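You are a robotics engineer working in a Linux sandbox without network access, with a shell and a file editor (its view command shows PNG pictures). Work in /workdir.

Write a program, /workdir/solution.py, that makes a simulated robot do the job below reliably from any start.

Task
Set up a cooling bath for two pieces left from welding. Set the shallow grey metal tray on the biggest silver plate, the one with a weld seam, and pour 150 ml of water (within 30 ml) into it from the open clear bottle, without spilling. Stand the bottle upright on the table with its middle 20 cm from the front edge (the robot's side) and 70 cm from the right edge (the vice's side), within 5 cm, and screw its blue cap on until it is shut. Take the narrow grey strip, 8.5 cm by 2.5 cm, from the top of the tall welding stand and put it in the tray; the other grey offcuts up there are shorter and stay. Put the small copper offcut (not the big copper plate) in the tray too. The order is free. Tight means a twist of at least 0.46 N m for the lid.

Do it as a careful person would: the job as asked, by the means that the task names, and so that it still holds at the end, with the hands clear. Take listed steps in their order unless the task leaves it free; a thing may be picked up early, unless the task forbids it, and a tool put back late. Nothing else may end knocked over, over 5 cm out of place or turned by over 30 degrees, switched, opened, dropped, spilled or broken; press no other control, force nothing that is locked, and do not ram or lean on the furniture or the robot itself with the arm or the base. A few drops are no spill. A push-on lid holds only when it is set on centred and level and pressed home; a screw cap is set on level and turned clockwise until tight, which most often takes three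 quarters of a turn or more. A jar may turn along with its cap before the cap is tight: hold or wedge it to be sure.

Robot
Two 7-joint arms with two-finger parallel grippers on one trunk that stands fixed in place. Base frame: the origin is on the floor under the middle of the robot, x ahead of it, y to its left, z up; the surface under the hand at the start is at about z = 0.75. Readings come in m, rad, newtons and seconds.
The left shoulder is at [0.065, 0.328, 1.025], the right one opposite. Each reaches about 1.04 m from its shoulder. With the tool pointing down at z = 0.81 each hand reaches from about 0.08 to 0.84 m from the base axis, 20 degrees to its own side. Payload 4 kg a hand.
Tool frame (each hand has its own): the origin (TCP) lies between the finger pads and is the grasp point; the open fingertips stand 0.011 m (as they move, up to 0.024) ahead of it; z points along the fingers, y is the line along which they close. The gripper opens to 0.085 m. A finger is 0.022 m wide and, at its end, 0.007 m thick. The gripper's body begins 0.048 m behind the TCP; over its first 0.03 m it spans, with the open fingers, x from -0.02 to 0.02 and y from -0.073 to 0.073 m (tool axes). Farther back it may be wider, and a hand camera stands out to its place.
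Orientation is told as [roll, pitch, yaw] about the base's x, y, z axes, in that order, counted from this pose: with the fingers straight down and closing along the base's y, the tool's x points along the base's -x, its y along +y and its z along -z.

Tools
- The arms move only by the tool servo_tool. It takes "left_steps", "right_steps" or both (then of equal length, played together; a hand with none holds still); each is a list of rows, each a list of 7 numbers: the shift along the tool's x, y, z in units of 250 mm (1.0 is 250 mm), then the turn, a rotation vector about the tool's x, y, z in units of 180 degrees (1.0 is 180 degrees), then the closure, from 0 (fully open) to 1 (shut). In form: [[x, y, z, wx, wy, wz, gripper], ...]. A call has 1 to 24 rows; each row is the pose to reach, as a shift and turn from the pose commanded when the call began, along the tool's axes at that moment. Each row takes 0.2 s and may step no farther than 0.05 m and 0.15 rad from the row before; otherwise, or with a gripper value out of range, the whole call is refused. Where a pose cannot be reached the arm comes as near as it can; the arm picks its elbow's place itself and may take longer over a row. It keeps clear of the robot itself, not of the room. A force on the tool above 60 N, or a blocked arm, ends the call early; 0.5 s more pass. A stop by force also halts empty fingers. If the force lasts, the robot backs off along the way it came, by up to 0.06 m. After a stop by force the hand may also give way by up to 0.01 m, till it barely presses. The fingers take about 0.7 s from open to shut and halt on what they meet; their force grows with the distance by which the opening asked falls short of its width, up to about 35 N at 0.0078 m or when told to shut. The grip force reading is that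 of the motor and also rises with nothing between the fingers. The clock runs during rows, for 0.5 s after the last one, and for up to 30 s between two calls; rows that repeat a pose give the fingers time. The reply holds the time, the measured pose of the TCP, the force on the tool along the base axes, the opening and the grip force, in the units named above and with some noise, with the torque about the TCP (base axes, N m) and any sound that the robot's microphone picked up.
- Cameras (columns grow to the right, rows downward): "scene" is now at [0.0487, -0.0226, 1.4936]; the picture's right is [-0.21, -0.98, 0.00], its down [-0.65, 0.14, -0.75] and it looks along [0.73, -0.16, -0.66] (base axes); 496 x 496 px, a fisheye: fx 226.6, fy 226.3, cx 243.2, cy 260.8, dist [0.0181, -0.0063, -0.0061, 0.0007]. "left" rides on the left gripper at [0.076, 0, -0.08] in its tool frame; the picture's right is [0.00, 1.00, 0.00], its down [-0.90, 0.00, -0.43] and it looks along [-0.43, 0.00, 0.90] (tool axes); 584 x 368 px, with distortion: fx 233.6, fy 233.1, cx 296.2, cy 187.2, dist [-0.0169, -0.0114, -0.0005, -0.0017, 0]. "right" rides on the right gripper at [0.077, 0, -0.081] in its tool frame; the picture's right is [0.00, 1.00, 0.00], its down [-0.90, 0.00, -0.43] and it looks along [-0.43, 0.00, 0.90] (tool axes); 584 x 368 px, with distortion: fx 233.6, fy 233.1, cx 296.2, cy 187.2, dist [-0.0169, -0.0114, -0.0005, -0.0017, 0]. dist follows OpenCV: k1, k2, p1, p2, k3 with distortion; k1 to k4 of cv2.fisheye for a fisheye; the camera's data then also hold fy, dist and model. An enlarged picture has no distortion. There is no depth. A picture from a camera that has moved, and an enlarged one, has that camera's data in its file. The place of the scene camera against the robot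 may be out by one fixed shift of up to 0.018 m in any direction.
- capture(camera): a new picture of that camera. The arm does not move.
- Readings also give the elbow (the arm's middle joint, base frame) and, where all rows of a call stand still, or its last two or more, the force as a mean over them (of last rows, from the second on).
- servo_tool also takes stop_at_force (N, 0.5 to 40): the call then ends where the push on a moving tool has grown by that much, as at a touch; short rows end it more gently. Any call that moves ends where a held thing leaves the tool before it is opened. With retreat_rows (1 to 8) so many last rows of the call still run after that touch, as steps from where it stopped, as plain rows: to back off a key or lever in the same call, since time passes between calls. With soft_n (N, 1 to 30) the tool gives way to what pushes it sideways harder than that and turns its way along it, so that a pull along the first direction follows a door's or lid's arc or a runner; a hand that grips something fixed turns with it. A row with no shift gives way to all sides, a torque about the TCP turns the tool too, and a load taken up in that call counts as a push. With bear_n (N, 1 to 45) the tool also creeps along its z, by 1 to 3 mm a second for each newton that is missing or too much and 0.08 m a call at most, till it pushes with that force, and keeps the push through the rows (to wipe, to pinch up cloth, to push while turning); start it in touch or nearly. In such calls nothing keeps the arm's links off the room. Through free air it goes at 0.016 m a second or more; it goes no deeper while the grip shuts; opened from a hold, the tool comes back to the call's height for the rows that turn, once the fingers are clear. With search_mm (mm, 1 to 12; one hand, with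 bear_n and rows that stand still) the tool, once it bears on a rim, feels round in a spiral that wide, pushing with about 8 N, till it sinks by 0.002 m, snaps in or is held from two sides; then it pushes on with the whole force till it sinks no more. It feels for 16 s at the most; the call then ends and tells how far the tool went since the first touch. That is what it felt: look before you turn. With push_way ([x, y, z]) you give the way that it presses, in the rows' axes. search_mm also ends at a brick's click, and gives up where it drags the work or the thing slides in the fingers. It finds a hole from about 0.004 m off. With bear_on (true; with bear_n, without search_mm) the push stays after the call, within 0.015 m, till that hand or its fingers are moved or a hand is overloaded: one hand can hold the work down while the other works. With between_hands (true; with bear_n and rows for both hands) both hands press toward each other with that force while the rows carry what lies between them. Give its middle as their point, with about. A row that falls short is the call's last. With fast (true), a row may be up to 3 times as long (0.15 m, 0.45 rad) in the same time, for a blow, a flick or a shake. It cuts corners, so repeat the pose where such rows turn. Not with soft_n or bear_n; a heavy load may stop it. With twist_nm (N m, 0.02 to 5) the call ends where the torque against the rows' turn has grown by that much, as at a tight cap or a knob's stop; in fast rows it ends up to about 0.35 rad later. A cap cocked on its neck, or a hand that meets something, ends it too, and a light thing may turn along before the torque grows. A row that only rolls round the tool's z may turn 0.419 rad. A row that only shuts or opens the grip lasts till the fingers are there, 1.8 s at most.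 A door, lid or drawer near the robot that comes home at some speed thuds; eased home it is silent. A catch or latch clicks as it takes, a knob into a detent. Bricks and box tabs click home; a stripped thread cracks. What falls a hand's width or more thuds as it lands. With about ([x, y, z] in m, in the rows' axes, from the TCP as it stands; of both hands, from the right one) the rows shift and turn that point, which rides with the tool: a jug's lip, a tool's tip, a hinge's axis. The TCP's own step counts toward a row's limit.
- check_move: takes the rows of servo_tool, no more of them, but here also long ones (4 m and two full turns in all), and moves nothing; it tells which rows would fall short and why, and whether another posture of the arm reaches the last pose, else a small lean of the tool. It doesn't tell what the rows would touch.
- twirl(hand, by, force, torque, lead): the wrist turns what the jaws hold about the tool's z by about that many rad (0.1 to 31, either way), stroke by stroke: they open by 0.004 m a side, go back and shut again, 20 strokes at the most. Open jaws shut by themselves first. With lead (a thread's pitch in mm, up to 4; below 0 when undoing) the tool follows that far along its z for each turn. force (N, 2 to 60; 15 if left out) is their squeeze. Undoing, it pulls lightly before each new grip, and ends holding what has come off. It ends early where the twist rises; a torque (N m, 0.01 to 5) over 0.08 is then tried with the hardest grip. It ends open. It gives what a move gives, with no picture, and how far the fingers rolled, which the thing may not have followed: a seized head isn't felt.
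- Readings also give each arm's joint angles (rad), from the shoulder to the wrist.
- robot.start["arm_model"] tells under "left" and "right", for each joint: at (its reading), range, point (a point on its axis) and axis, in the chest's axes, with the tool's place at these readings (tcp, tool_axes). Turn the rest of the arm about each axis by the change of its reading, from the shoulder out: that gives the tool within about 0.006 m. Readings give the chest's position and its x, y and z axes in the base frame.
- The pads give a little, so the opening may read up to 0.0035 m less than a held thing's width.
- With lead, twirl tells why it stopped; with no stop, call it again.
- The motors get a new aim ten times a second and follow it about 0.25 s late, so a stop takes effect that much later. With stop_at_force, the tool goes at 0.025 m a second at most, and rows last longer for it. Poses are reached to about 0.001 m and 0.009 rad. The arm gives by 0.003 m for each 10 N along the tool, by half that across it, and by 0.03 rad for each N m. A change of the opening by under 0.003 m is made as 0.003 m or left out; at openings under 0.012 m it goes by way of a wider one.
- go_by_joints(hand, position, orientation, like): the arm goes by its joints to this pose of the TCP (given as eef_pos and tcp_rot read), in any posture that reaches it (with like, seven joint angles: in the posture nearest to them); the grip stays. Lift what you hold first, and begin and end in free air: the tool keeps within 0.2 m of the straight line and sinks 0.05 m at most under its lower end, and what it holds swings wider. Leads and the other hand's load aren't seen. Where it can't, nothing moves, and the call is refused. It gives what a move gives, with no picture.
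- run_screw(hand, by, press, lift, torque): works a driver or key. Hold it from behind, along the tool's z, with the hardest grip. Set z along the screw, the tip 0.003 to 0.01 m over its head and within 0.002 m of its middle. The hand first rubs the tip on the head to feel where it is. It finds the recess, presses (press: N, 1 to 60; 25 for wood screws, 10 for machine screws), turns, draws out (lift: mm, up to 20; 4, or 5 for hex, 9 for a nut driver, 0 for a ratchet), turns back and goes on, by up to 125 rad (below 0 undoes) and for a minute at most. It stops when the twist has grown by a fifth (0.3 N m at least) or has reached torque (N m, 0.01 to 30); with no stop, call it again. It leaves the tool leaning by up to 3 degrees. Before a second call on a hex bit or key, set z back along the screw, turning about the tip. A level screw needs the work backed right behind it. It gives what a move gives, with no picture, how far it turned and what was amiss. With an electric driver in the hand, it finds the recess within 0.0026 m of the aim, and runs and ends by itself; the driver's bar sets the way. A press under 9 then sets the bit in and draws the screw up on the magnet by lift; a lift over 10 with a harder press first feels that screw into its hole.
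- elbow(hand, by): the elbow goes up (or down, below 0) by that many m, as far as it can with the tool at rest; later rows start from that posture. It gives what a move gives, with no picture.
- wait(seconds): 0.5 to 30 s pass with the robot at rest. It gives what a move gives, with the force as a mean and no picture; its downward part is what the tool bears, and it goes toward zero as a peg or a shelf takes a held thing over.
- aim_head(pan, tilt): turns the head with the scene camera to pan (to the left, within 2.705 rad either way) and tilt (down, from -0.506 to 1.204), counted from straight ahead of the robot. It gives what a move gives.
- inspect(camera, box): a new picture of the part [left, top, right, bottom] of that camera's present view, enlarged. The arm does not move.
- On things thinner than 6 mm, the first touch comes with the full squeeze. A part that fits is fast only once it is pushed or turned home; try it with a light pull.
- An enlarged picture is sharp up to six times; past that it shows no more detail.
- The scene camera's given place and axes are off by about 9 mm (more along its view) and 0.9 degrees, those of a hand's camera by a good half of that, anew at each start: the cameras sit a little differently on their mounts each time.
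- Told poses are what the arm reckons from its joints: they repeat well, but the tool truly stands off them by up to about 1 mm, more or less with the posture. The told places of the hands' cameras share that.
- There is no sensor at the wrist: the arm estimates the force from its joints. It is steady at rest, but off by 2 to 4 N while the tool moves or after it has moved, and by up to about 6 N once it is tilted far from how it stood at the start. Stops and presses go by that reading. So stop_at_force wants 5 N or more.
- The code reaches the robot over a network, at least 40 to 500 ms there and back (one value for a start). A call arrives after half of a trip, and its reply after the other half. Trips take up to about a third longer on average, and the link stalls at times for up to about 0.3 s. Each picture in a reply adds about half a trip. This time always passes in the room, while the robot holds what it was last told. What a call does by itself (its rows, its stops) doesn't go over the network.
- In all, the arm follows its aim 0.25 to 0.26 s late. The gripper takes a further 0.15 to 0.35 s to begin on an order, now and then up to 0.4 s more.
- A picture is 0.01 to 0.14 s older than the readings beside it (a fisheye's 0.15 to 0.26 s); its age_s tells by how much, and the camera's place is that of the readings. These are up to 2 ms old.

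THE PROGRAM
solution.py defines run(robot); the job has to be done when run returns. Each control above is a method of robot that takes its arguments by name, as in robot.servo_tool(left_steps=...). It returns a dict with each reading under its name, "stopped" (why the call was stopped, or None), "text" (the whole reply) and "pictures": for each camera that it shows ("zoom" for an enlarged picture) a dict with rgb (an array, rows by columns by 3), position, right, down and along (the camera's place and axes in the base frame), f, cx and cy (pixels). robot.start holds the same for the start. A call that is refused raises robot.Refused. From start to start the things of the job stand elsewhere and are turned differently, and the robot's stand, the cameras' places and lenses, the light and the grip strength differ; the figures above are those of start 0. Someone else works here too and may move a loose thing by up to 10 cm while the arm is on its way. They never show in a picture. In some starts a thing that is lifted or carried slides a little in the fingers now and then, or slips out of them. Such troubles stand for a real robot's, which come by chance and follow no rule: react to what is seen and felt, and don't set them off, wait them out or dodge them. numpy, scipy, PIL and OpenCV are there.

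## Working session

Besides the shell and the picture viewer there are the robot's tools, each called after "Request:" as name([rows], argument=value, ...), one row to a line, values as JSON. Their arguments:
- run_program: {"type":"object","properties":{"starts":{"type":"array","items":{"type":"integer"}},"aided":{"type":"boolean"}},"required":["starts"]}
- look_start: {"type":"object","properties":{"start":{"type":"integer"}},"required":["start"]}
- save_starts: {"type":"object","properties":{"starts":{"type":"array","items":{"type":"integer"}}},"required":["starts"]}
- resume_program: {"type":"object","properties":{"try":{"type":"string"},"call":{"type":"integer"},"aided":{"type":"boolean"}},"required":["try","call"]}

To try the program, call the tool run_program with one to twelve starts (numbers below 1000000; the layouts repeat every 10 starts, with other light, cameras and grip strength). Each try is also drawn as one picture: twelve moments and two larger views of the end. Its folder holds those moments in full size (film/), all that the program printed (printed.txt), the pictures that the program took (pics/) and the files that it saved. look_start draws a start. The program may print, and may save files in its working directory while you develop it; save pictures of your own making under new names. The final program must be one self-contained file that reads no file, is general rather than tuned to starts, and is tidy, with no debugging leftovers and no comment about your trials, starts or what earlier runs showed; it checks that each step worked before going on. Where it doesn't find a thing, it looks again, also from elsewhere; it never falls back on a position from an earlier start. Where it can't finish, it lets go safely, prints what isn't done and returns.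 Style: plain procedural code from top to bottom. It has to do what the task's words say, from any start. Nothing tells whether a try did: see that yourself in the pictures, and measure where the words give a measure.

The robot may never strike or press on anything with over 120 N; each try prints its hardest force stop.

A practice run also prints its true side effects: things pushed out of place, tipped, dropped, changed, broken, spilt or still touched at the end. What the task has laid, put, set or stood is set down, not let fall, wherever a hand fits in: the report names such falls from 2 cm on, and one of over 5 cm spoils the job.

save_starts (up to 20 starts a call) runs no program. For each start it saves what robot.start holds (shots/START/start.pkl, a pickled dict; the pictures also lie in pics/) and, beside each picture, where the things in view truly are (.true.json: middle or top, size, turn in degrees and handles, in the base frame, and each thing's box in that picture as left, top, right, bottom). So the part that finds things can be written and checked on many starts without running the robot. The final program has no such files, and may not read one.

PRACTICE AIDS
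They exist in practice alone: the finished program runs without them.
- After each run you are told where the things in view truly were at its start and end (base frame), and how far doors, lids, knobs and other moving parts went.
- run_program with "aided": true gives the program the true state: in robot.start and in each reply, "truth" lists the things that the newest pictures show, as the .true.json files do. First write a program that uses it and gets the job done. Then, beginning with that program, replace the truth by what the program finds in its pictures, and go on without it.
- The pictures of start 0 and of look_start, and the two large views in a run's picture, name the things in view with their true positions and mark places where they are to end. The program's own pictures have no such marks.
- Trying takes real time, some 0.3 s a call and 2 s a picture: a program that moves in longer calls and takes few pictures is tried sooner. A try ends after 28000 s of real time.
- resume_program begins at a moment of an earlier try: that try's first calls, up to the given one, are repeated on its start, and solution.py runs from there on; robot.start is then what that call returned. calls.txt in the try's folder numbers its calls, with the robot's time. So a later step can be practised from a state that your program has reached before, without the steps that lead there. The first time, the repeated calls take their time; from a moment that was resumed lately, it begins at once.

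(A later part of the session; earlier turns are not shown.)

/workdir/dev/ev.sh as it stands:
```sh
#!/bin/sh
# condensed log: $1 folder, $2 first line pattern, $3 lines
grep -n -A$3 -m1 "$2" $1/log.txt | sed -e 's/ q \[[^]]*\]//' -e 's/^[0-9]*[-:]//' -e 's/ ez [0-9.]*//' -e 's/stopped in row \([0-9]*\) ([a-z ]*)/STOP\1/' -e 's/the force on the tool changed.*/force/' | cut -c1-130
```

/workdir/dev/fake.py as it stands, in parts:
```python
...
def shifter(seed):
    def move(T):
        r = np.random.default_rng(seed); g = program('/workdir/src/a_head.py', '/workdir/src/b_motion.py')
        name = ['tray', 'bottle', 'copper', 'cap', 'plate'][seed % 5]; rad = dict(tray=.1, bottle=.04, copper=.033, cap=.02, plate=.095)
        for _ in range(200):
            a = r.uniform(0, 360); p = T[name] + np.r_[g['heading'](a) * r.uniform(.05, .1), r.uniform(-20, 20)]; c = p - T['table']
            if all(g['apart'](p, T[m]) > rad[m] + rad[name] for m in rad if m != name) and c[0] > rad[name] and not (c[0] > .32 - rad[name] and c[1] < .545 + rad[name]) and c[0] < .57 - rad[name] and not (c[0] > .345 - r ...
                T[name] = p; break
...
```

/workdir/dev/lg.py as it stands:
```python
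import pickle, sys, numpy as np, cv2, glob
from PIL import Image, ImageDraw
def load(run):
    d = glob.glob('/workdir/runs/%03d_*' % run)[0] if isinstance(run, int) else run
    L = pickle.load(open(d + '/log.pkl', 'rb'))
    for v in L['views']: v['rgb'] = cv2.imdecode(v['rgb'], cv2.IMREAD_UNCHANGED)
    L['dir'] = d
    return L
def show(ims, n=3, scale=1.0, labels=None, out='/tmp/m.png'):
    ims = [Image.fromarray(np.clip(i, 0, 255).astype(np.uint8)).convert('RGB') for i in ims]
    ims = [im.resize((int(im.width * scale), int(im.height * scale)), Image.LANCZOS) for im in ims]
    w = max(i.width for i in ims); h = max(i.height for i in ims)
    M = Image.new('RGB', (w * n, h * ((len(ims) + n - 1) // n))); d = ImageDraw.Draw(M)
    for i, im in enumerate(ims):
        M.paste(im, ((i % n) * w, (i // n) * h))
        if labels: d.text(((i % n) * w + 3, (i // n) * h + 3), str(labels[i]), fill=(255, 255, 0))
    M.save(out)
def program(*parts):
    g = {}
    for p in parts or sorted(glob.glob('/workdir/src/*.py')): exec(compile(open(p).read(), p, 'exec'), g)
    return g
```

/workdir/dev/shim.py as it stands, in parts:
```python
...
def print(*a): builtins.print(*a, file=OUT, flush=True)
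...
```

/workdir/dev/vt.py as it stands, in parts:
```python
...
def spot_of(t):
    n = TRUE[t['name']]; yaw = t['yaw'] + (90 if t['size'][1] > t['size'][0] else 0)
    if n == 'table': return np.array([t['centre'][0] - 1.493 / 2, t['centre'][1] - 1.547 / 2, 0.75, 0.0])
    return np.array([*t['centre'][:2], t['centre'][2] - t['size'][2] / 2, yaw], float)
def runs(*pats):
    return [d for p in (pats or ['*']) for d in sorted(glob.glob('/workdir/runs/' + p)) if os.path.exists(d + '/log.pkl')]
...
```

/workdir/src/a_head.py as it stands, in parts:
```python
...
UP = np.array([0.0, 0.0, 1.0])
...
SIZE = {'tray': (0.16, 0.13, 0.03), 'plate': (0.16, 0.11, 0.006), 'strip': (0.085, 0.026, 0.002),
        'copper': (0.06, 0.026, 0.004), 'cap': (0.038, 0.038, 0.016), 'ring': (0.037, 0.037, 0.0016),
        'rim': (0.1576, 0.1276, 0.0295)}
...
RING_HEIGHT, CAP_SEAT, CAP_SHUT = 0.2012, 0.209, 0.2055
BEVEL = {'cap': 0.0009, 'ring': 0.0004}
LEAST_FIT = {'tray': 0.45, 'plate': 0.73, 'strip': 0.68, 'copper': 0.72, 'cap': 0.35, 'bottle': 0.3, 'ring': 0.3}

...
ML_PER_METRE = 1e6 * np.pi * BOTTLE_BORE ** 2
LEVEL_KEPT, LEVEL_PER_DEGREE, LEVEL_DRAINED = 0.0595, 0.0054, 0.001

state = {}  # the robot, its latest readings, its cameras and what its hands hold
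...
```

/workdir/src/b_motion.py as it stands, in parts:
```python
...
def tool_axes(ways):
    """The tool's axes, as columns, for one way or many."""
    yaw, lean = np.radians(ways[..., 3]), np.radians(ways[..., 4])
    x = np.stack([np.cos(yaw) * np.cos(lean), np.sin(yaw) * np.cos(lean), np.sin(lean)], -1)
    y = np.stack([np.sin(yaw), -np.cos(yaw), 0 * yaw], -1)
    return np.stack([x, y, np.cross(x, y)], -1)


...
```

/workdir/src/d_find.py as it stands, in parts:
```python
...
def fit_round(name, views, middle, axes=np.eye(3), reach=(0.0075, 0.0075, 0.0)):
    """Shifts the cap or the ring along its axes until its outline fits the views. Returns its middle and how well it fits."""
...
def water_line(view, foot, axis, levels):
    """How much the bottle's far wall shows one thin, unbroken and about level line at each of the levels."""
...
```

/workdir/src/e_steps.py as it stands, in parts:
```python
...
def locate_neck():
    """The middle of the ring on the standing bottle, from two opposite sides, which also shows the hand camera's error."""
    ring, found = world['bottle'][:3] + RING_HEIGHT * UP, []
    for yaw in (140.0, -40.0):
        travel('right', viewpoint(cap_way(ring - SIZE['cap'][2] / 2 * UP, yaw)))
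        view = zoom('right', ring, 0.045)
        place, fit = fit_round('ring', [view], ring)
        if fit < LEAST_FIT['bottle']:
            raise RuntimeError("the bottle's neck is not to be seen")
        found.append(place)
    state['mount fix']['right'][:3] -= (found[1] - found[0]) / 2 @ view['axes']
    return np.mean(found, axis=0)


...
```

```bash
cd /workdir; export OMP_NUM_THREADS=1; cat > /tmp/t.py <<'E'
import sys,re,copy; sys.path.insert(0,'/workdir/dev')
from vt import *
levels=np.arange(0.03, 0.128, 0.0004)
for d in runs('016_start2[01]','019_start4[014568]'):
    L=load(d); state['mount fix']=copy.deepcopy(L['finds'][5]['fix']); out=[]
    for D in (.037,.0378,.038):
        SIZE['ring']=(D,D,.0016); fs=[]
        for v in L['views']:
            if v['camera']=='right' and 'dist' not in v and .07<v['width']['left']<.083 and v['tool']['right'][0][2]>1:
                t=spot_of(v['truth']['bottle'])[:3]+RING_HEIGHT*UP; t[2]=.75+RING_HEIGHT; fs.append(round(fit_round('ring',[v],t)[1],2))
        lv=[]; ah=[]; lines=[]
        for w in L['water']:
            v=L['views'][w['view']-1]; p,a=v['tool']['left']; axes=a@tool_axes(np.array([0,0,0,0,81.])).T; pivot=p+.002*axes[:,0]
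            ring,fit=fit_round('ring',[v],pivot+axes@[0,0,.0832],axes,(.012,.004,.028)); ah.append((ring-pivot)@axes)
            line=ndimage.maximum_filter1d(water_line(L['views'][w['view']],ring-RING_HEIGHT*axes[:,2],axes[:,2],levels),7); lines.append(np.log(ndimage.gaussian_filter1d(line,2)+.001))
            if len(lines)%3==0: lv.append(levels[np.mean(lines[-3:],0).argmax()])
        out.append('%s a%s L%s'%(np.array(fs),np.round(np.median(ah,0)[[0,2]]*1000,1),np.round(np.array(lv)*1000,1)))
    print(d[-2:],' | '.join(out))
E
python /tmp/t.py
```

```text
20 [0.45 0.49] a[ 0.5 81.4] L[92.8 69.6 57.2] | [0.7  0.72] a[ 1.7 81.5] L[91.2 68.  55.6] | [0.71 0.71] a[ 2.  81.4] L[91.2 67.6 55.2]
21 [0.37 0.4 ] a[-0.8 82.5] L[93.2 70.8 59.6] | [0.7  0.72] a[ 0.7 82.4] L[92.  69.6 58. ] | [0.7  0.72] a[ 1.2 82.4] L[91.6 69.2 57.6]
40 [0.32 0.34] a[-5.  82.5] L[99.6 82.4 67.6] | [0.67 0.68] a[-3.3 82.2] L[98.4 81.2 66. ] | [0.69 0.72] a[-2.8 82. ] L[98.  80.8 65.2]
41 [0.35 0.36] a[-3.3 82.4] L[92.  69.6 64. ] | [0.69 0.7 ] a[-2.  82.2] L[90.8 68.  62.8] | [0.71 0.71] a[-1.7 82.2] L[90.8 67.6 62.4]
44 [0.43 0.4 ] a[-2.5 82.2] L[99.2 79.2 66.8] | [0.69 0.71] a[-0.8 81.9] L[98.  77.6 65.2] | [0.69 0.72] a[-0.5 81.9] L[97.6 77.2 64.8]
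45 [0.37 0.39] a[-1.5 83. ] L[79.2 58.8 48. ] | [0.7  0.72] a[-0. 83.] L[77.6 56.8 46. ] | [0.7  0.72] a[ 0.3 83. ] L[77.6 56.4 45.6]
46 [0.42 0.42] a[-1.  84.2] L[96.  75.2 62.8] | [0.71 0.73] a[ 0.5 84. ] L[94.8 73.6 61.2] | [0.71 0.72] a[ 1.  83.9] L[94.4 73.2 60.8]
48 [0.37 0.38] a[-2.2 84.2] L[104.8  83.6  72.4] | [0.66 0.71] a[-0.7 84.2] L[103.6  82.4  70.8] | [0.68 0.72] a[-0.3 84.2] L[103.2  82.   70.4]
```

```bash
cd /workdir; export OMP_NUM_THREADS=1; python - <<'E'
def sub(p,a,b):
    s=open(p).read(); assert s.count(a)==1,(p,a,s.count(a)); open(p,'w').write(s.replace(a,b))
sub('src/a_head.py',"'ring': (0.037, 0.037, 0.0016)","'ring': (0.038, 0.038, 0.0016)")
sub('src/a_head.py',"= 0.0595, 0.0054, 0.001","= 0.0575, 0.0054, 0.001")
sub('src/a_head.py',"'bottle': 0.3, 'ring': 0.3}","'bottle': 0.38, 'ring': 0.3}")
sub('src/e_steps.py',"if fit < LEAST_FIT['bottle']:","if fit < LEAST_FIT['ring']:")
E
python dev/replay.py bottle '019*' | tr ' ' '\n' | grep -o "^[0-9.]*(.*)" | tr '()' '  ' | awk '{if(m==""||$1<m)m=$1; if($2>r)r=$2} END{print "least true",m,"best rival",r}'; python dev/fake.py | tail -1; sh dev/build.sh log
```

```text
least true 0.61 best rival 0.24
bad 0 of 10
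```

Request:
run_program(starts=[10,11,12,13,14,15,16,17,18,19], aided=true)

```text
start 10: the program ran to its end; ended at 479 s after 243 calls; force stops 0; side effects: none; picture: runs/020_start10/film.png
truly, at the start (base frame, m): sample tray middle [0.374, 0.015, 0.765], turned -153.0 degrees; welded sample plate middle [0.542, -0.24, 0.753], turned -111.0 degrees; water bottle middle [0.356, -0.188, 0.859], turned 102.0 degrees; welding table middle [0.947, -0.126, 0.375], turned -90.0 degrees; run-off strip middle [0.622, 0.297, 1.161], turned -90.0 degrees; copper offcut middle [0.233, -0.048, 0.752], turned -21.0 degrees; stainless shim middle [0.617, 0.375, 1.161], turned -76.0 degrees; air valve middle [0.44, 0.441, 0.814], turned to 0.0 degrees (shut 0.0, open 90.0); steel offcut middle [0.715, 0.307, 1.162], turned -86.0 degrees; lid middle [0.42, -0.32, 0.758], turned -90.0 degrees; jig lever middle [0.33, 0.551, 0.819], turned to 0.0 degrees (shut 0.0, open 90.0); steel offcut middle [0.775, 0.314, 1.161], turned -88.0 degrees; scouring pad middle [0.56, -0.39, 0.761]
truly, at the end (base frame, m): sample tray middle [0.542, -0.239, 0.771], turned -111.0 degrees; welded sample plate middle [0.542, -0.24, 0.753], turned -111.0 degrees; water bottle middle [0.401, -0.198, 0.859], turned 100.0 degrees; welding table middle [0.947, -0.126, 0.375], turned -90.0 degrees; stainless shim middle [0.617, 0.375, 1.161], turned -76.0 degrees; lid middle [0.401, -0.198, 0.964], turned -53.0 degrees; air valve middle [0.44, 0.441, 0.814], turned to 0.0 degrees (shut 0.0, open 90.0); jig lever middle [0.33, 0.551, 0.819], turned to 0.0 degrees (shut 0.0, open 90.0); steel offcut middle [0.715, 0.307, 1.162], turned -86.0 degrees; marker pen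 middle [0.54, -0.57, 0.759], turned -75.0 degrees; scouring pad middle [0.56, -0.39, 0.761]; steel offcut middle [0.775, 0.314, 1.161], turned -88.0 degrees; steel block middle [0.66, -0.39, 0.775], turned -85.0 degrees
truly, parts that move: air valve turns from 0 (shut) to 90 (open) degrees: 0 at the start, 0 to 0 on the way, 0 at the end; jig lever turns from 0 (shut) to 90 (open) degrees: 0 at the start, 0 to 0 on the way, 0 at the end; vice screw handle turns from 0 (shut) to 2448 (open) degrees: 0 at the start, 0 to 0 on the way, 0 at the end; vice jaw slides from 0 (shut) to 34 (open) mm: 0 at the start, 0 to 0 on the way, 0 at the end

start 11: the program ran to its end; ended at 475 s after 215 calls; force stops 0; side effects: none; picture: runs/020_start11/film.png
truly, at the start (base frame, m): sample tray middle [0.331, 0.083, 0.765], turned 64.0 degrees; welded sample plate middle [0.695, -0.24, 0.753], turned 89.0 degrees; water bottle middle [0.39, -0.207, 0.859], turned -127.0 degrees; welding table middle [0.997, -0.126, 0.375], turned -90.0 degrees; run-off strip middle [0.672, 0.297, 1.161], turned -90.0 degrees; copper offcut middle [0.282, -0.067, 0.752], turned -12.0 degrees; stainless shim middle [0.667, 0.375, 1.161], turned -76.0 degrees; air valve middle [0.49, 0.441, 0.814], turned to 0.0 degrees (shut 0.0, open 90.0); jig lever middle [0.38, 0.551, 0.819], turned to 0.0 degrees (shut 0.0, open 90.0); lid middle [0.47, -0.32, 0.758], turned -90.0 degrees; steel offcut middle [0.765, 0.307, 1.162], turned -86.0 degrees; scouring pad middle [0.61, -0.39, 0.761]
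truly, at the end (base frame, m): sample tray middle [0.697, -0.239, 0.771], turned 89.0 degrees; welded sample plate middle [0.695, -0.24, 0.753], turned 89.0 degrees; water bottle middle [0.452, -0.2, 0.859], turned -126.0 degrees; welding table middle [0.997, -0.126, 0.375], turned -90.0 degrees; stainless shim middle [0.667, 0.375, 1.161], turned -76.0 degrees; lid middle [0.452, -0.2, 0.963], turned 51.0 degrees; air valve middle [0.49, 0.441, 0.814], turned to 0.0 degrees (shut 0.0, open 90.0); jig lever middle [0.38, 0.551, 0.819], turned to 0.0 degrees (shut 0.0, open 90.0); marker pen middle [0.59, -0.57, 0.759], turned -75.0 degrees; steel offcut middle [0.765, 0.307, 1.162], turned -86.0 degrees; scouring pad middle [0.61, -0.39, 0.761]
truly, parts that move: air valve turns from 0 (shut) to 90 (open) degrees: 0 at the start, 0 to 0 on the way, 0 at the end; jig lever turns from 0 (shut) to 90 (open) degrees: 0 at the start, 0 to 0 on the way, 0 at the end; vice screw handle turns from 0 (shut) to 2448 (open) degrees: 0 at the start, 0 to 0 on the way, 0 at the end; vice jaw slides from 0 (shut) to 34 (open) mm: 0 at the start, 0 to 0 on the way, 0 at the end

start 12: the program ran to its end; ended at 481 s after 242 calls; force stops 0; side effects: none; picture: runs/020_start12/film.png
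truly, at the start (base frame, m): sample tray middle [0.373, 0.271, 0.765], turned 2.0 degrees; welded sample plate middle [0.564, -0.179, 0.753], turned -3.0 degrees; water bottle middle [0.344, 0.033, 0.859], turned 4.0 degrees; welding table middle [0.947, -0.076, 0.375], turned -90.0 degrees; run-off strip middle [0.622, 0.347, 1.161], turned -90.0 degrees; copper offcut middle [0.319, -0.071, 0.752], turned -34.0 degrees; stainless shim middle [0.617, 0.425, 1.161], turned -76.0 degrees; steel offcut middle [0.715, 0.357, 1.162], turned -86.0 degrees; air valve middle [0.44, 0.491, 0.814], turned to 0.0 degrees (shut 0.0, open 90.0); lid middle [0.42, -0.27, 0.758], turned -90.0 degrees; steel offcut middle [0.775, 0.364, 1.161], turned -88.0 degrees; jig lever middle [0.33, 0.601, 0.819], turned to 0.0 degrees (shut 0.0, open 90.0); scouring pad middle [0.56, -0.34, 0.761]; marker pen middle [0.54, -0.52, 0.759], turned -75.0 degrees
truly, at the end (base frame, m): sample tray middle [0.564, -0.179, 0.771], turned -3.0 degrees; welded sample plate middle [0.564, -0.179, 0.753], turned -3.0 degrees; water bottle middle [0.401, -0.154, 0.859], turned 11.0 degrees; welding table middle [0.947, -0.076, 0.375], turned -90.0 degrees; stainless shim middle [0.617, 0.425, 1.161], turned -76.0 degrees; air valve middle [0.44, 0.491, 0.814], turned to 0.0 degrees (shut 0.0, open 90.0); steel offcut middle [0.715, 0.357, 1.162], turned -86.0 degrees; lid middle [0.401, -0.154, 0.963], turned 50.0 degrees; marker pen middle [0.54, -0.52, 0.759], turned -75.0 degrees; jig lever middle [0.33, 0.601, 0.819], turned to 0.0 degrees (shut 0.0, open 90.0); scouring pad middle [0.56, -0.34, 0.761]; steel offcut middle [0.775, 0.364, 1.161], turned -88.0 degrees; vice screw handle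 middle [0.534, -0.779, 0.816], turned to 0.0 degrees (shut 0.0, open 2448.0); vice jaw middle [0.603, -0.76, 0.822], slid to 0.0 (shut 0.0, open 0.034)
truly, parts that move: air valve turns from 0 (shut) to 90 (open) degrees: 0 at the start, 0 to 0 on the way, 0 at the end; jig lever turns from 0 (shut) to 90 (open) degrees: 0 at the start, 0 to 0 on the way, 0 at the end; vice screw handle turns from 0 (shut) to 2448 (open) degrees: 0 at the start, 0 to 0 on the way, 0 at the end; vice jaw slides from 0 (shut) to 34 (open) mm: 0 at the start, 0 to 0 on the way, 0 at the end

start 13: the program ran to its end; ended at 1361 s after 749 calls; force stops 0; side effects: none; picture: runs/020_start13/film.png
truly, at the start (base frame, m): sample tray middle [0.284, 0.214, 0.765], turned -165.0 degrees; welded sample plate middle [0.649, -0.229, 0.753], turned 155.0 degrees; water bottle middle [0.408, -0.153, 0.859], turned 16.0 degrees; welding table middle [0.947, -0.176, 0.375], turned -90.0 degrees; run-off strip middle [0.622, 0.247, 1.161], turned -90.0 degrees; copper offcut middle [0.428, 0.072, 0.752], turned 59.0 degrees; stainless shim middle [0.617, 0.325, 1.161], turned -76.0 degrees; air valve middle [0.44, 0.391, 0.814], turned to 0.0 degrees (shut 0.0, open 90.0); steel offcut middle [0.715, 0.257, 1.162], turned -86.0 degrees; jig lever middle [0.33, 0.501, 0.819], turned to 0.0 degrees (shut 0.0, open 90.0); lid middle [0.42, -0.37, 0.758], turned -90.0 degrees; steel offcut middle [0.775, 0.264, 1.161], turned -88.0 degrees; scouring pad middle [0.56, -0.44, 0.761]
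truly, at the end (base frame, m): sample tray middle [0.65, -0.228, 0.771], turned 155.0 degrees; welded sample plate middle [0.649, -0.229, 0.753], turned 155.0 degrees; water bottle middle [0.398, -0.248, 0.859], turned 11.0 degrees; welding table middle [0.947, -0.176, 0.375], turned -90.0 degrees; run-off strip middle [0.624, 0.231, 1.161], turned -78.0 degrees; stainless shim middle [0.617, 0.325, 1.161], turned -76.0 degrees; lid middle [0.398, -0.248, 0.963], turned 49.0 degrees; air valve middle [0.44, 0.391, 0.814], turned to 0.0 degrees (shut 0.0, open 90.0); jig lever middle [0.33, 0.501, 0.819], turned to 0.0 degrees (shut 0.0, open 90.0); steel offcut middle [0.715, 0.257, 1.162], turned -86.0 degrees; scouring pad middle [0.56, -0.44, 0.761]; marker pen middle [0.54, -0.62, 0.759], turned -75.0 degrees; steel block middle [0.66, -0.44, 0.775], turned -85.0 degrees; steel offcut middle [0.775, 0.264, 1.161], turned -88.0 degrees
truly, parts that move: air valve turns from 0 (shut) to 90 (open) degrees: 0 at the start, 0 to 0 on the way, 0 at the end; jig lever turns from 0 (shut) to 90 (open) degrees: 0 at the start, 0 to 0 on the way, 0 at the end; vice screw handle turns from 0 (shut) to 2448 (open) degrees: 0 at the start, 0 to 0 on the way, 0 at the end; vice jaw slides from 0 (shut) to 34 (open) mm: 0 at the start, 0 to 0 on the way, 0 at the end
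TROUBLE RuntimeError: it could not be gripped
TROUBLE RuntimeError: it could not be gripped
TROUBLE RuntimeError: it could not be gripped

start 14: the program ran to its end; ended at 558 s after 274 calls; force stops 0; side effects: none; picture: runs/020_start14/film.png
truly, at the start (base frame, m): sample tray middle [0.271, 0.131, 0.765], turned 52.0 degrees; welded sample plate middle [0.673, -0.181, 0.753], turned 100.0 degrees; water bottle middle [0.243, -0.073, 0.859], turned 21.0 degrees; welding table middle [0.947, -0.126, 0.375], turned -90.0 degrees; run-off strip middle [0.622, 0.297, 1.161], turned -90.0 degrees; copper offcut middle [0.357, -0.322, 0.752], turned 9.0 degrees; stainless shim middle [0.617, 0.375, 1.161], turned -76.0 degrees; air valve middle [0.44, 0.441, 0.814], turned to 0.0 degrees (shut 0.0, open 90.0); steel offcut middle [0.715, 0.307, 1.162], turned -86.0 degrees; lid middle [0.42, -0.32, 0.758], turned -90.0 degrees; jig lever middle [0.33, 0.551, 0.819], turned to 0.0 degrees (shut 0.0, open 90.0); steel offcut middle [0.775, 0.314, 1.161], turned -88.0 degrees; scouring pad middle [0.56, -0.39, 0.761]
truly, at the end (base frame, m): sample tray middle [0.674, -0.18, 0.771], turned 100.0 degrees; welded sample plate middle [0.673, -0.181, 0.753], turned 100.0 degrees; water bottle middle [0.402, -0.204, 0.859], turned 41.0 degrees; welding table middle [0.947, -0.126, 0.375], turned -90.0 degrees; stainless shim middle [0.617, 0.375, 1.161], turned -76.0 degrees; lid middle [0.402, -0.204, 0.963], turned -55.0 degrees; air valve middle [0.44, 0.441, 0.814], turned to 0.0 degrees (shut 0.0, open 90.0); jig lever middle [0.33, 0.551, 0.819], turned to 0.0 degrees (shut 0.0, open 90.0); steel offcut middle [0.715, 0.307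, 1.162], turned -86.0 degrees; marker pen middle [0.54, -0.57, 0.759], turned -75.0 degrees; scouring pad middle [0.56, -0.39, 0.761]; steel offcut middle [0.775, 0.314, 1.161], turned -88.0 degrees; steel block middle [0.66, -0.39, 0.775], turned -85.0 degrees
truly, parts that move: air valve turns from 0 (shut) to 90 (open) degrees: 0 at the start, 0 to 0 on the way, 0 at the end; jig lever turns from 0 (shut) to 90 (open) degrees: 0 at the start, 0 to 0 on the way, 0 at the end; vice screw handle turns from 0 (shut) to 2448 (open) degrees: 0 at the start, 0 to 0 on the way, 0 at the end; vice jaw slides from 0 (shut) to 34 (open) mm: 0 at the start, 0 to 0 on the way, 0 at the end; locating dowel slides from 0 (shut) to 12 (open) mm: 0 at the start, 0 to 0 on the way, 0 at the end

start 15: the program ran to its end; ended at 436 s after 215 calls; force stops 0; side effects: none; picture: runs/020_start15/film.png
truly, at the start (base frame, m): sample tray middle [0.287, 0.083, 0.765], turned 152.0 degrees; welded sample plate middle [0.652, -0.192, 0.753], turned 84.0 degrees; water bottle middle [0.459, -0.098, 0.859], turned -99.0 degrees; welding table middle [0.947, -0.176, 0.375], turned -90.0 degrees; run-off strip middle [0.622, 0.247, 1.161], turned -90.0 degrees; copper offcut middle [0.231, -0.152, 0.752], turned 24.0 degrees; stainless shim middle [0.617, 0.325, 1.161], turned -76.0 degrees; air valve middle [0.44, 0.391, 0.814], turned to 0.0 degrees (shut 0.0, open 90.0); steel offcut middle [0.715, 0.257, 1.162], turned -86.0 degrees; jig lever middle [0.33, 0.501, 0.819], turned to 0.0 degrees (shut 0.0, open 90.0); lid middle [0.42, -0.37, 0.758], turned -90.0 degrees; steel offcut middle [0.775, 0.264, 1.161], turned -88.0 degrees; scouring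 pad middle [0.56, -0.44, 0.761]
truly, at the end (base frame, m): sample tray middle [0.651, -0.193, 0.771], turned 84.0 degrees; welded sample plate middle [0.652, -0.192, 0.753], turned 84.0 degrees; water bottle middle [0.4, -0.252, 0.859], turned -117.0 degrees; welding table middle [0.947, -0.176, 0.375], turned -90.0 degrees; stainless shim middle [0.617, 0.325, 1.161], turned -76.0 degrees; lid middle [0.4, -0.252, 0.963], turned 54.0 degrees; air valve middle [0.44, 0.391, 0.814], turned to 0.0 degrees (shut 0.0, open 90.0); jig lever middle [0.33, 0.501, 0.819], turned to 0.0 degrees (shut 0.0, open 90.0); steel offcut middle [0.715, 0.257, 1.162], turned -86.0 degrees; scouring pad middle [0.56, -0.44, 0.761]; marker pen middle [0.54, -0.62, 0.759], turned -75.0 degrees; steel block middle [0.66, -0.44, 0.775], turned -85.0 degrees; steel offcut middle [0.775, 0.264, 1.161], turned -88.0 degrees
truly, parts that move: air valve turns from 0 (shut) to 90 (open) degrees: 0 at the start, 0 to 0 on the way, 0 at the end; jig lever turns from 0 (shut) to 90 (open) degrees: 0 at the start, 0 to 0 on the way, 0 at the end; vice screw handle turns from 0 (shut) to 2448 (open) degrees: 0 at the start, 0 to 0 on the way, 0 at the end; vice jaw slides from 0 (shut) to 34 (open) mm: 0 at the start, 0 to 0 on the way, 0 at the end

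start 16: the program ran to its end; ended at 499 s after 235 calls; force stops 0; side effects: none; picture: runs/020_start16/film.png
truly, at the start (base frame, m): sample tray middle [0.425, 0.283, 0.765], turned 17.0 degrees; welded sample plate middle [0.651, -0.136, 0.753], turned 83.0 degrees; water bottle middle [0.452, -0.023, 0.859], turned 168.0 degrees; welding table middle [0.947, -0.076, 0.375], turned -90.0 degrees; run-off strip middle [0.622, 0.347, 1.161], turned -90.0 degrees; copper offcut middle [0.263, -0.108, 0.752], turned -178.0 degrees; stainless shim middle [0.617, 0.425, 1.161], turned -76.0 degrees; steel offcut middle [0.715, 0.357, 1.162], turned -86.0 degrees; air valve middle [0.44, 0.491, 0.814], turned to 0.0 degrees (shut 0.0, open 90.0); lid middle [0.42, -0.27, 0.758], turned -90.0 degrees; steel offcut middle [0.775, 0.364, 1.161], turned -88.0 degrees; jig lever middle [0.33, 0.601, 0.819], turned to 0.0 degrees (shut 0.0, open 90.0); scouring pad middle [0.56, -0.34, 0.761]; marker pen middle [0.54, -0.52, 0.759], turned -75.0 degrees
truly, at the end (base frame, m): sample tray middle [0.655, -0.137, 0.771], turned -97.0 degrees; welded sample plate middle [0.651, -0.136, 0.753], turned 83.0 degrees; water bottle middle [0.4, -0.148, 0.859], turned 161.0 degrees; welding table middle [0.947, -0.076, 0.375], turned -90.0 degrees; stainless shim middle [0.617, 0.425, 1.161], turned -76.0 degrees; air valve middle [0.44, 0.491, 0.814], turned to 0.0 degrees (shut 0.0, open 90.0); steel offcut middle [0.715, 0.357, 1.162], turned -86.0 degrees; lid middle [0.4, -0.148, 0.963], turned 50.0 degrees; marker pen middle [0.54, -0.52, 0.759], turned -75.0 degrees; jig lever middle [0.33, 0.601, 0.819], turned to 0.0 degrees (shut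 0.0, open 90.0); scouring pad middle [0.56, -0.34, 0.761]; steel offcut middle [0.775, 0.364, 1.161], turned -88.0 degrees; vice screw handle middle [0.534, -0.779, 0.816], turned to 0.0 degrees (shut 0.0, open 2448.0); vice jaw middle [0.603, -0.76, 0.822], slid to 0.0 (shut 0.0, open 0.034)
truly, parts that move: air valve turns from 0 (shut) to 90 (open) degrees: 0 at the start, 0 to 0 on the way, 0 at the end; jig lever turns from 0 (shut) to 90 (open) degrees: 0 at the start, 0 to 0 on the way, 0 at the end; vice screw handle turns from 0 (shut) to 2448 (open) degrees: 0 at the start, 0 to 0 on the way, 0 at the end; vice jaw slides from 0 (shut) to 34 (open) mm: 0 at the start, 0 to 0 on the way, 0 at the end

start 17: the program ran to its end; ended at 526 s after 219 calls; force stops 0; side effects: none; picture: runs/020_start17/film.png
truly, at the start (base frame, m): sample tray middle [0.39, 0.253, 0.765], turned -31.0 degrees; welded sample plate middle [0.609, -0.144, 0.753], turned 29.0 degrees; water bottle middle [0.442, -0.023, 0.859], turned -8.0 degrees; welding table middle [0.997, -0.126, 0.375], turned -90.0 degrees; run-off strip middle [0.672, 0.297, 1.161], turned -90.0 degrees; copper offcut middle [0.276, -0.237, 0.752], turned -54.0 degrees; stainless shim middle [0.667, 0.375, 1.161], turned -76.0 degrees; air valve middle [0.49, 0.441, 0.814], turned to 0.0 degrees (shut 0.0, open 90.0); jig lever middle [0.38, 0.551, 0.819], turned to 0.0 degrees (shut 0.0, open 90.0); lid middle [0.47, -0.32, 0.758], turned -90.0 degrees; steel offcut middle [0.765, 0.307, 1.162], turned -86.0 degrees; scouring pad middle [0.61, -0.39, 0.761]
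truly, at the end (base frame, m): sample tray middle [0.609, -0.144, 0.771], turned 29.0 degrees; welded sample plate middle [0.609, -0.144, 0.753], turned 29.0 degrees; water bottle middle [0.447, -0.199, 0.859], turned -30.0 degrees; welding table middle [0.997, -0.126, 0.375], turned -90.0 degrees; stainless shim middle [0.667, 0.375, 1.161], turned -76.0 degrees; lid middle [0.447, -0.199, 0.964], turned 54.0 degrees; air valve middle [0.49, 0.441, 0.814], turned to 0.0 degrees (shut 0.0, open 90.0); jig lever middle [0.38, 0.551, 0.819], turned to 0.0 degrees (shut 0.0, open 90.0); marker pen middle [0.59, -0.57, 0.759], turned -75.0 degrees; steel offcut middle [0.765, 0.307, 1.162], turned -86.0 degrees; scouring pad middle [0.61, -0.39, 0.761]
truly, parts that move: air valve turns from 0 (shut) to 90 (open) degrees: 0 at the start, 0 to 0 on the way, 0 at the end; jig lever turns from 0 (shut) to 90 (open) degrees: 0 at the start, 0 to 0 on the way, 0 at the end; vice screw handle turns from 0 (shut) to 2448 (open) degrees: 0 at the start, 0 to 0 on the way, 0 at the end; vice jaw slides from 0 (shut) to 34 (open) mm: 0 at the start, 0 to 0 on the way, 0 at the end

start 18: the program ran to its end; ended at 551 s after 224 calls; force stops 0; side effects: none; picture: runs/020_start18/film.png
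truly, at the start (base frame, m): sample tray middle [0.316, 0.179, 0.765], turned 126.0 degrees; welded sample plate middle [0.529, -0.193, 0.753], turned -89.0 degrees; water bottle middle [0.265, -0.069, 0.859], turned -24.0 degrees; welding table middle [0.947, -0.076, 0.375], turned -90.0 degrees; run-off strip middle [0.622, 0.347, 1.161], turned -90.0 degrees; copper offcut middle [0.227, -0.166, 0.752], turned -142.0 degrees; stainless shim middle [0.617, 0.425, 1.161], turned -76.0 degrees; steel offcut middle [0.715, 0.357, 1.162], turned -86.0 degrees; air valve middle [0.44, 0.491, 0.814], turned to 0.0 degrees (shut 0.0, open 90.0); lid middle [0.42, -0.27, 0.758], turned -90.0 degrees; steel offcut middle [0.775, 0.364, 1.161], turned -88.0 degrees; jig lever middle [0.33, 0.601, 0.819], turned to 0.0 degrees (shut 0.0, open 90.0); scouring pad middle [0.56, -0.34, 0.761]; marker pen middle [0.54, -0.52, 0.759], turned -75.0 degrees
truly, at the end (base frame, m): sample tray middle [0.528, -0.195, 0.771], turned 90.0 degrees; welded sample plate middle [0.529, -0.193, 0.753], turned -89.0 degrees; water bottle middle [0.4, -0.149, 0.859], turned -15.0 degrees; welding table middle [0.947, -0.076, 0.375], turned -90.0 degrees; stainless shim middle [0.617, 0.425, 1.161], turned -76.0 degrees; air valve middle [0.44, 0.491, 0.814], turned to 0.0 degrees (shut 0.0, open 90.0); steel offcut middle [0.715, 0.357, 1.162], turned -86.0 degrees; lid middle [0.4, -0.149, 0.963], turned -55.0 degrees; marker pen middle [0.54, -0.52, 0.759], turned -75.0 degrees; jig lever middle [0.33, 0.601, 0.819], turned to 0.0 degrees (shut 0.0, open 90.0); scouring pad middle [0.56, -0.34, 0.761]; steel offcut middle [0.775, 0.364, 1.161], turned -88.0 degrees; vice screw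 handle middle [0.534, -0.779, 0.816], turned to 0.0 degrees (shut 0.0, open 2448.0); vice jaw middle [0.603, -0.76, 0.822], slid to 0.0 (shut 0.0, open 0.034)
truly, parts that move: air valve turns from 0 (shut) to 90 (open) degrees: 0 at the start, 0 to 0 on the way, 0 at the end; jig lever turns from 0 (shut) to 90 (open) degrees: 0 at the start, 0 to 0 on the way, 0 at the end; vice screw handle turns from 0 (shut) to 2448 (open) degrees: 0 at the start, 0 to 0 on the way, 0 at the end; vice jaw slides from 0 (shut) to 34 (open) mm: 0 at the start, 0 to 0 on the way, 0 at the end

start 19: the program ran to its end; ended at 543 s after 252 calls; force stops 0; side effects: none; picture: runs/020_start19/film.png
truly, at the start (base frame, m): sample tray middle [0.34, 0.175, 0.765], turned 133.0 degrees; welded sample plate middle [0.663, -0.213, 0.753], turned -173.0 degrees; water bottle middle [0.452, -0.018, 0.859], turned -56.0 degrees; welding table middle [0.997, -0.126, 0.375], turned -90.0 degrees; run-off strip middle [0.672, 0.297, 1.161], turned -90.0 degrees; copper offcut middle [0.308, -0.143, 0.752], turned -90.0 degrees; stainless shim middle [0.667, 0.375, 1.161], turned -76.0 degrees; air valve middle [0.49, 0.441, 0.814], turned to 0.0 degrees (shut 0.0, open 90.0); jig lever middle [0.38, 0.551, 0.819], turned to 0.0 degrees (shut 0.0, open 90.0); lid middle [0.47, -0.32, 0.758], turned -90.0 degrees; steel offcut middle [0.765, 0.307, 1.162], turned -86.0 degrees; scouring pad middle [0.61, -0.39, 0.761]
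truly, at the end (base frame, m): sample tray middle [0.663, -0.211, 0.771], turned 8.0 degrees; welded sample plate middle [0.663, -0.213, 0.753], turned -173.0 degrees; water bottle middle [0.448, -0.201, 0.859], turned -51.0 degrees; welding table middle [0.997, -0.126, 0.375], turned -90.0 degrees; stainless shim middle [0.667, 0.375, 1.161], turned -76.0 degrees; lid middle [0.448, -0.201, 0.963], turned -54.0 degrees; air valve middle [0.49, 0.441, 0.814], turned to 0.0 degrees (shut 0.0, open 90.0); jig lever middle [0.38, 0.551, 0.819], turned to 0.0 degrees (shut 0.0, open 90.0); marker pen middle [0.59, -0.57, 0.759], turned -75.0 degrees; steel offcut middle [0.765, 0.307, 1.162], turned -86.0 degrees; scouring pad middle [0.61, -0.39, 0.761]
truly, parts that move: air valve turns from 0 (shut) to 90 (open) degrees: 0 at the start, 0 to 0 on the way, 0 at the end; jig lever turns from 0 (shut) to 90 (open) degrees: 0 at the start, 0 to 0 on the way, 0 at the end; vice screw handle turns from 0 (shut) to 2448 (open) degrees: 0 at the start, 0 to 0 on the way, 0 at the end; vice jaw slides from 0 (shut) to 34 (open) mm: 0 at the start, 0 to 0 on the way, 0 at the end
```

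```bash
cd /workdir; python dev/slides.py runs/020_* | cut -c1-420; for s in 0 1 2 3 4 5 6 7 8 9; do echo -n "1$s: "; grep "<< water_level" runs/020_start1$s/log.txt | awk '{printf "%s ", $3; if(NR==1)a=$3; b=$3} END{printf "= %.0f ml; ", (a-b)*4778}';  sed -n '/>> pour/,/>> screw_cap_on/p' runs/020_start1$s/log.txt | grep -o "ez [0-9.]*" | awk 'NR>8{if(min==""||$2<min)min=$2} END{printf "elbow %s ", min}'; grep -c "elbow l" runs/020_start1$s/log.txt; done
```

```text
020_start10 42 strip[6,0,29,0] 44 ->[6,1,31,5] 50 ->[6,0,30,1] 67 copper[0,0,22,0] 89 tray[0,-63,20,1] 91 ->[0,-63,23,1] 118 bottle[-14,0,5,0] 142 ->[-17,0,5,1] 163 ->[-22,0,5,3] 187 ->[-14,0,4,0] 226 cap[-2,0,19,0]
020_start11 41 strip[5,0,29,0] 66 copper[0,0,22,0] 89 tray[1,63,19,0] 118 bottle[-13,0,4,0] 200 cap[-2,0,18,0]
020_start12 41 strip[6,1,29,0] 46 ->[5,-1,31,4] 50 ->[6,0,29,0] 66 copper[-9,0,23,0] 69 copper LOST 93 copper[-1,0,21,1] 114 tray[-1,-64,18,0] 143 bottle[-14,0,3,0] 208 ->[-19,0,2,1] 227 cap[-1,-1,18,0]
020_start13 218 copper[2,1,22,0] 257 tray[1,-63,20,1] 653 bottle[-14,1,5,0] 719 ->[14,1,1,0] 732 cap[2,0,18,0]
020_start14 42 strip[8,1,29,0] 69 copper[1,0,22,0] 91 tray[0,64,21,1] 119 bottle[-14,0,5,1] 147 ->[-17,-1,2,1] 171 ->[-14,0,4,0] 176 ->[-20,0,4,2] 198 ->[-15,0,5,0] 240 ->[-17,-1,4,1] 258 cap[-1,0,19,0]
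020_start15 42 strip[8,-1,30,0] 66 copper[1,1,22,0] 89 tray[-2,63,19,1] 91 ->[-1,63,25,1] 118 bottle[-14,-1,4,1] 199 cap[-1,0,19,1] 200 ->[-2,0,14,0]
020_start16 41 strip[6,0,29,0] 67 copper[-3,1,22,0] 110 tray[3,79,21,1] 138 bottle[-14,1,3,0] 219 cap[-2,0,18,1]
020_start17 41 strip[3,0,31,0] 68 copper[-1,2,22,0] 89 tray[1,-64,19,0] 116 bottle[-14,2,4,0] 189 ->[13,2,-1,0] 202 cap[-2,0,19,0]
020_start18 42 strip[7,-1,29,0] 67 copper[-11,0,22,0] 88 tray[3,-64,20,1] 121 bottle[-14,0,4,1] 204 cap[1,0,18,1]
020_start19 60 strip[7,-1,30,0] 62 ->[7,0,30,4] 68 ->[8,0,30,0] 85 copper[-1,0,21,0] 87 copper LOST 106 tray[1,64,19,0] 108 ->[1,63,27,1] 136 bottle[-14,0,3,0] 138 ->[-18,0,3,1] 146 ->[-21,0,3,1] 154 ->[-13,0,2,0] 236 cap[2,0,19,0]
10: 0.0812 0.0628 0.044 = 178 ml; elbow 1.1199 0
11: 0.0976 0.0756 0.0652 = 155 ml; elbow 1.1011 0
12: 0.0932 0.0708 0.0644 = 138 ml; elbow 1.1509 1
13: 0.1076 0.0896 0.0748 = 157 ml; elbow 1.1181 29
14: 0.0872 0.0668 0.0524 = 166 ml; elbow 1.1161 0
15: 0.0852 0.066 0.056 = 140 ml; elbow 1.1221 0
16: 0.108 0.0896 0.0756 = 155 ml; elbow 1.1411 0
17: 0.0776 0.0572 0.0448 = 157 ml; elbow 1.1418 2
18: 0.0868 0.0668 0.0536 = 159 ml; elbow 1.1229 0
19: 0.0792 0.0544 0.0492 = 143 ml; elbow 1.0999 2
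```

```bash
cd /workdir; sh dev/ev.sh runs/020_start13 ">> fetch_piece" 110
```

```text
>> fetch_piece ['strip']
>> search ['strip']
>> search_stand []
27 88.6 servo l 7 [0.5055, 0.3111, 1.2846] [ 0.1 42.3] w 0.085 Fz 2.8  
29 90.6 servo l 3 [0.5141, 0.1988, 1.2857] [19.9 38. ] w 0.085 Fz 1.5  
   find#5 strip [('l', 13), ('l', 14)] [0.6212, 0.2471, 1.16, 0.0] err mm [-0.8  0.1 -0. ] yaw 0.0 cpu 0.7
   find#6 bottle [('s', 15)] [0.4072, -0.1523, 0.75, 0.0] err mm [-0.8  0.7  0. ] yaw 0.0 cpu 0.0
   find#7 tray [('s', 16)] [0.2819, 0.2179, 0.75, 15.0] err mm [-2.1  3.9  0. ] yaw 0.0 cpu 0.3
33 94.8 servo l 1 [0.5152, 0.1991, 1.2853] [20.1 38. ] w 0.0335 Fz 1.7  
34 96.5 servo l 4 [0.5848, 0.2469, 1.2618] [-0.2 19.8] w 0.0335 Fz 0.7  
   find#8 strip [('l', 17), ('l', 18)] [0.6207, 0.2466, 1.16, 0.0] err mm [-1.3 -0.4 -0. ] yaw 0.0 cpu 0.7
37 98.9 servo l 2 [0.6053, 0.2464, 1.2219] [-0.1 19.8] w 0.0335 Fz 0.4  
38 101.0 servo l 7 [0.605, 0.2466, 1.1917] [ 0.3 20.1] w 0.0335 Fz 1.5  
>> touch_down ['left']
39 103.1 servo l 10 [0.6041, 0.2467, 1.186] [ 0.3 20.5] w 0.0335 Fz 2.1 STOP7: force
<< touch_down -0.0007
40 104.0 servo l 1 [0.6042, 0.2466, 1.186] [ 0.2 20. ] w 0.0335 Fz 2.0  
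41 105.4 servo l 1 [0.6039, 0.2466, 1.1876] [ 0.2 20.1] w 0.025 Fz 3.2  
>> lay_in_tray ['left', 'strip']
   truth 106.2 strip [0.624, 0.231, 1.161] -78.0 0
42 106.2 servo l 8 [0.6041, 0.2462, 1.1919] [ 0.2 20. ] w 0.0 Fz 0.8 STOP2: the held thing left the tool; the commanded p 
<< lay_in_tray False
>> find_dropped ['left', 'strip']
43 107.7 servo l 1 [0.6042, 0.2464, 1.192] [ 0.2 19.9] w 0.0378 Fz 0.2  
>> search ['strip']
44 109.0 servo l 3 [0.6042, 0.2469, 1.2309] [ 0.3 19.9] w 0.0378 Fz 0.3  
45 112.2 servo l 9 [0.3601, 0.3999, 1.1405] [-0.1  0.3] w 0.0378 Fz 1.1  
>> search_stand []
46 114.8 servo l 6 [0.5059, 0.3103, 1.2837] [ 0.2 41.8] w 0.0378 Fz 0.2  
48 116.9 servo l 3 [0.5151, 0.1991, 1.2864] [19.7 38.1] w 0.0378 Fz 1.4  
   find#9 strip [('l', 19), ('l', 20)] [0.6225, 0.2315, 1.16, 12.0] err mm [-1.5  0.5 -0. ] yaw 0.0 cpu 0.8
   find#10 bottle [('s', 21)] [0.4072, -0.1523, 0.75, 0.0] err mm [-0.8  0.7  0. ] yaw 0.0 cpu 0.1
   find#11 tray [('s', 22)] [0.2819, 0.2179, 0.75, 15.0] err mm [-2.1  3.9  0. ] yaw 0.0 cpu 0.4
52 121.1 servo l 1 [0.5155, 0.1981, 1.2853] [20.1 38. ] w 0.0339 Fz 1.3  
53 122.4 servo l 3 [0.5868, 0.2236, 1.2622] [11.6 20. ] w 0.0339 Fz 1.4  
   find#12 strip [('l', 23), ('l', 24)] None  cpu 0.8
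>> search ['strip']
56 126.2 servo l 8 [0.3591, 0.4002, 1.1403] [0. 0.] w 0.0339 Fz 0.6  
>> search_stand []
57 128.3 servo l 7 [0.5057, 0.3092, 1.2852] [ 0.2 41.7] w 0.0339 Fz 1.4  
59 130.7 servo l 3 [0.5159, 0.1997, 1.2856] [19.7 38.4] w 0.0339 Fz 2.8  
   find#13 strip [('l', 25), ('l', 26)] [0.6221, 0.2309, 1.16, 12.0] err mm [-1.9 -0.1 -0. ] yaw 0.0 cpu 0.7
   find#14 bottle [('s', 27)] [0.4072, -0.1523, 0.75, 0.0] err mm [-0.8  0.7  0. ] yaw 0.0 cpu 0.0
   find#15 tray [('s', 28)] [0.2819, 0.2179, 0.75, 15.0] err mm [-2.1  3.9  0. ] yaw 0.0 cpu 0.3
63 133.5 servo l 1 [0.5157, 0.1999, 1.2851] [19.7 38.3] w 0.0339 Fz 2.5  
64 134.8 servo l 3 [0.5858, 0.2236, 1.2611] [12.2 19.5] w 0.0339 Fz 2.1  
   find#16 strip [('l', 29), ('l', 30)] None  cpu 0.8
>> search ['strip']
67 138.6 servo l 8 [0.3609, 0.4, 1.1388] [0.  0.4] w 0.0339 Fz 0.7  
>> unfold ['left']
68 140.6 servo l 6 [0.3307, 0.3305, 1.2804] [0.1 0.4] w 0.0339 Fz 1.7  
69 145.7 go_by l 0 [0.3305, 0.3297, 1.2798] [-0.  -0.2] w 0.0339 Fz 1.2  
70 147.2 servo l 4 [0.3591, 0.4, 1.1399] [-0.  -0.3] w 0.0339 Fz 1.7  
>> search_stand []
71 149.3 servo l 7 [0.5055, 0.3083, 1.2866] [-0.1 42.3] w 0.0339 Fz 0.7  
73 151.6 servo l 3 [0.5151, 0.2002, 1.2842] [20.2 38.3] w 0.0339 Fz 1.0  
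   find#17 strip [('l', 31), ('l', 32)] [0.622, 0.2314, 1.16, 12.0] err mm [-2.   0.4 -0. ] yaw 0.0 cpu 0.7
   find#18 bottle [('s', 33)] [0.4072, -0.1523, 0.75, 0.0] err mm [-0.8  0.7  0. ] yaw 0.0 cpu 0.1
   find#19 tray [('s', 34)] [0.2819, 0.2179, 0.75, 15.0] err mm [-2.1  3.9  0. ] yaw 0.0 cpu 0.4
77 154.6 servo l 1 [0.5153, 0.2005, 1.2837] [20.  38.3] w 0.0339 Fz 0.9  
78 155.9 servo l 3 [0.5861, 0.2238, 1.2626] [12.2 19.6] w 0.0339 Fz 1.4  
   find#20 strip [('l', 35), ('l', 36)] None  cpu 1.0
>> search ['strip']
81 159.8 servo l 8 [0.3607, 0.4004, 1.1383] [-0.   0.4] w 0.0339 Fz 2.0  
>> unfold ['left']
82 161.9 servo l 6 [0.3304, 0.3298, 1.2803] [0.1 0.3] w 0.0339 Fz 2.0  
83 167.0 go_by l 0 [0.3301, 0.3302, 1.2794] [ 0.2 -0.1] w 0.0339 Fz 0.5  
84 168.5 servo l 4 [0.3595, 0.3994, 1.1399] [-0.2 -0.2] w 0.0339 Fz 1.2  
>> search_stand []
85 170.6 servo l 7 [0.5059, 0.3087, 1.286] [ 0.1 42.1] w 0.0339 Fz 0.6  
87 173.0 servo l 3 [0.5149, 0.1992, 1.2853] [20.2 38.4] w 0.0339 Fz 1.7  
   find#21 strip [('l', 37), ('l', 38)] [0.622, 0.2314, 1.16, 12.0] err mm [-2.   0.4 -0. ] yaw 0.0 cpu 0.9
   find#22 bottle [('s', 39)] [0.4072, -0.1523, 0.75, 0.0] err mm [-0.8  0.7  0. ] yaw 0.0 cpu 0.0
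   find#23 tray [('s', 40)] [0.2819, 0.2179, 0.75, 15.0] err mm [-2.1  3.9  0. ] yaw 0.0 cpu 0.3
91 176.0 servo l 1 [0.5149, 0.1998, 1.2848] [20.1 38.3] w 0.0339 Fz 1.3  
92 177.4 servo l 3 [0.5868, 0.2236, 1.2619] [11.6 19.8] w 0.0339 Fz 1.3  
   find#24 strip [('l', 41), ('l', 42)] None  cpu 0.9
>> search ['strip']
95 181.3 servo l 8 [0.3593, 0.399, 1.1397] [0.1 0.4] w 0.0339 Fz 0.4  
>> unfold ['left']
96 183.4 servo l 6 [0.331, 0.3305, 1.2804] [0.2 0. ] w 0.0339 Fz 0.1  
97 188.4 go_by l 0 [0.3301, 0.3299, 1.2802] [ 0.  -0.2] w 0.0339 Fz 2.2  
98 189.9 servo l 4 [0.3602, 0.3997, 1.1397] [-0.  0.] w 0.0339 Fz 1.2  
>> search_stand []
99 192.0 servo l 7 [0.5054, 0.3099, 1.286] [-0.1 41.9] w 0.0339 Fz 0.4  
101 194.4 servo l 3 [0.5152, 0.199, 1.2853] [20.1 38.4] w 0.0339 Fz 1.6  
   find#25 strip [('l', 43), ('l', 44)] [0.6226, 0.231, 1.16, 12.0] err mm [-1.4 -0.  -0. ] yaw 0.0 cpu 0.8
   find#26 bottle [('s', 45)] [0.4072, -0.1523, 0.75, 0.0] err mm [-0.8  0.7  0. ] yaw 0.0 cpu 0.1
   find#27 tray [('s', 46)] [0.2819, 0.2179, 0.75, 15.0] err mm [-2.1  3.9  0. ] yaw 0.0 cpu 0.3
105 197.3 servo l 1 [0.5153, 0.1994, 1.2848] [20.1 38.4] w 0.0339 Fz 1.6  
106 198.6 servo l 3 [0.5865, 0.2221, 1.2622] [12.  19.8] w 0.0339 Fz 1.6  
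   find#28 strip [('l', 47), ('l', 48)] None  cpu 0.7
>> search ['strip']
109 202.2 servo l 8 [0.3605, 0.402, 1.1392] [-0.3  0.4] w 0.0339 Fz 0.6  
>> unfold ['left']
110 204.1 servo l 6 [0.3313, 0.3286, 1.2803] [-0.2  0.3] w 0.0339 Fz 1.5  
111 208.9 go_by l 0 [0.3301, 0.3297, 1.2801] [-0.2  0. ] w 0.0339 Fz -0.1  
112 210.4 servo l 4 [0.3596, 0.4005, 1.1396] [ 0.3 -0.2] w 0.0339 Fz 1.1  
>> search_stand []
113 212.5 servo l 7 [0.5044, 0.309, 1.2868] [-0.1 42.2] w 0.0339 Fz 1.5  
115 214.6 servo l 3 [0.5159, 0.2001, 1.2837] [20.2 38.1] w 0.0339 Fz 1.5  
   find#29 strip [('l', 49), ('l', 50)] [0.622, 0.2314, 1.16, 12.0] err mm [-2.   0.4 -0. ] yaw 0.0 cpu 0.6
   find#30 bottle [('s', 51)] [0.4072, -0.1523, 0.75, 0.0] err mm [-0.8  0.7  0. ] yaw 0.0 cpu 0.0
   find#31 tray [('s', 52)] [0.2819, 0.2179, 0.75, 15.0] err mm [-2.1  3.9  0. ] yaw 0.0 cpu 0.3
119 217.2 servo l 1 [0.5158, 0.2003, 1.2833] [20.1 38. ] w 0.0339 Fz 1.7  
120 218.5 servo l 3 [0.5864, 0.2236, 1.2629] [12.2 20.1] w 0.0339 Fz 1.7  
   find#32 strip [('l', 53), ('l', 54)] None  cpu 0.7
>> search ['strip']
123 222.2 servo l 8 [0.3603, 0.4014, 1.1404] [-0.1 -0.1] w 0.0339 Fz 0.0  
>> search_stand []
124 224.4 servo l 7 [0.5057, 0.3086, 1.2845] [ 0.1 42. ] w 0.0339 Fz -0.3  
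```

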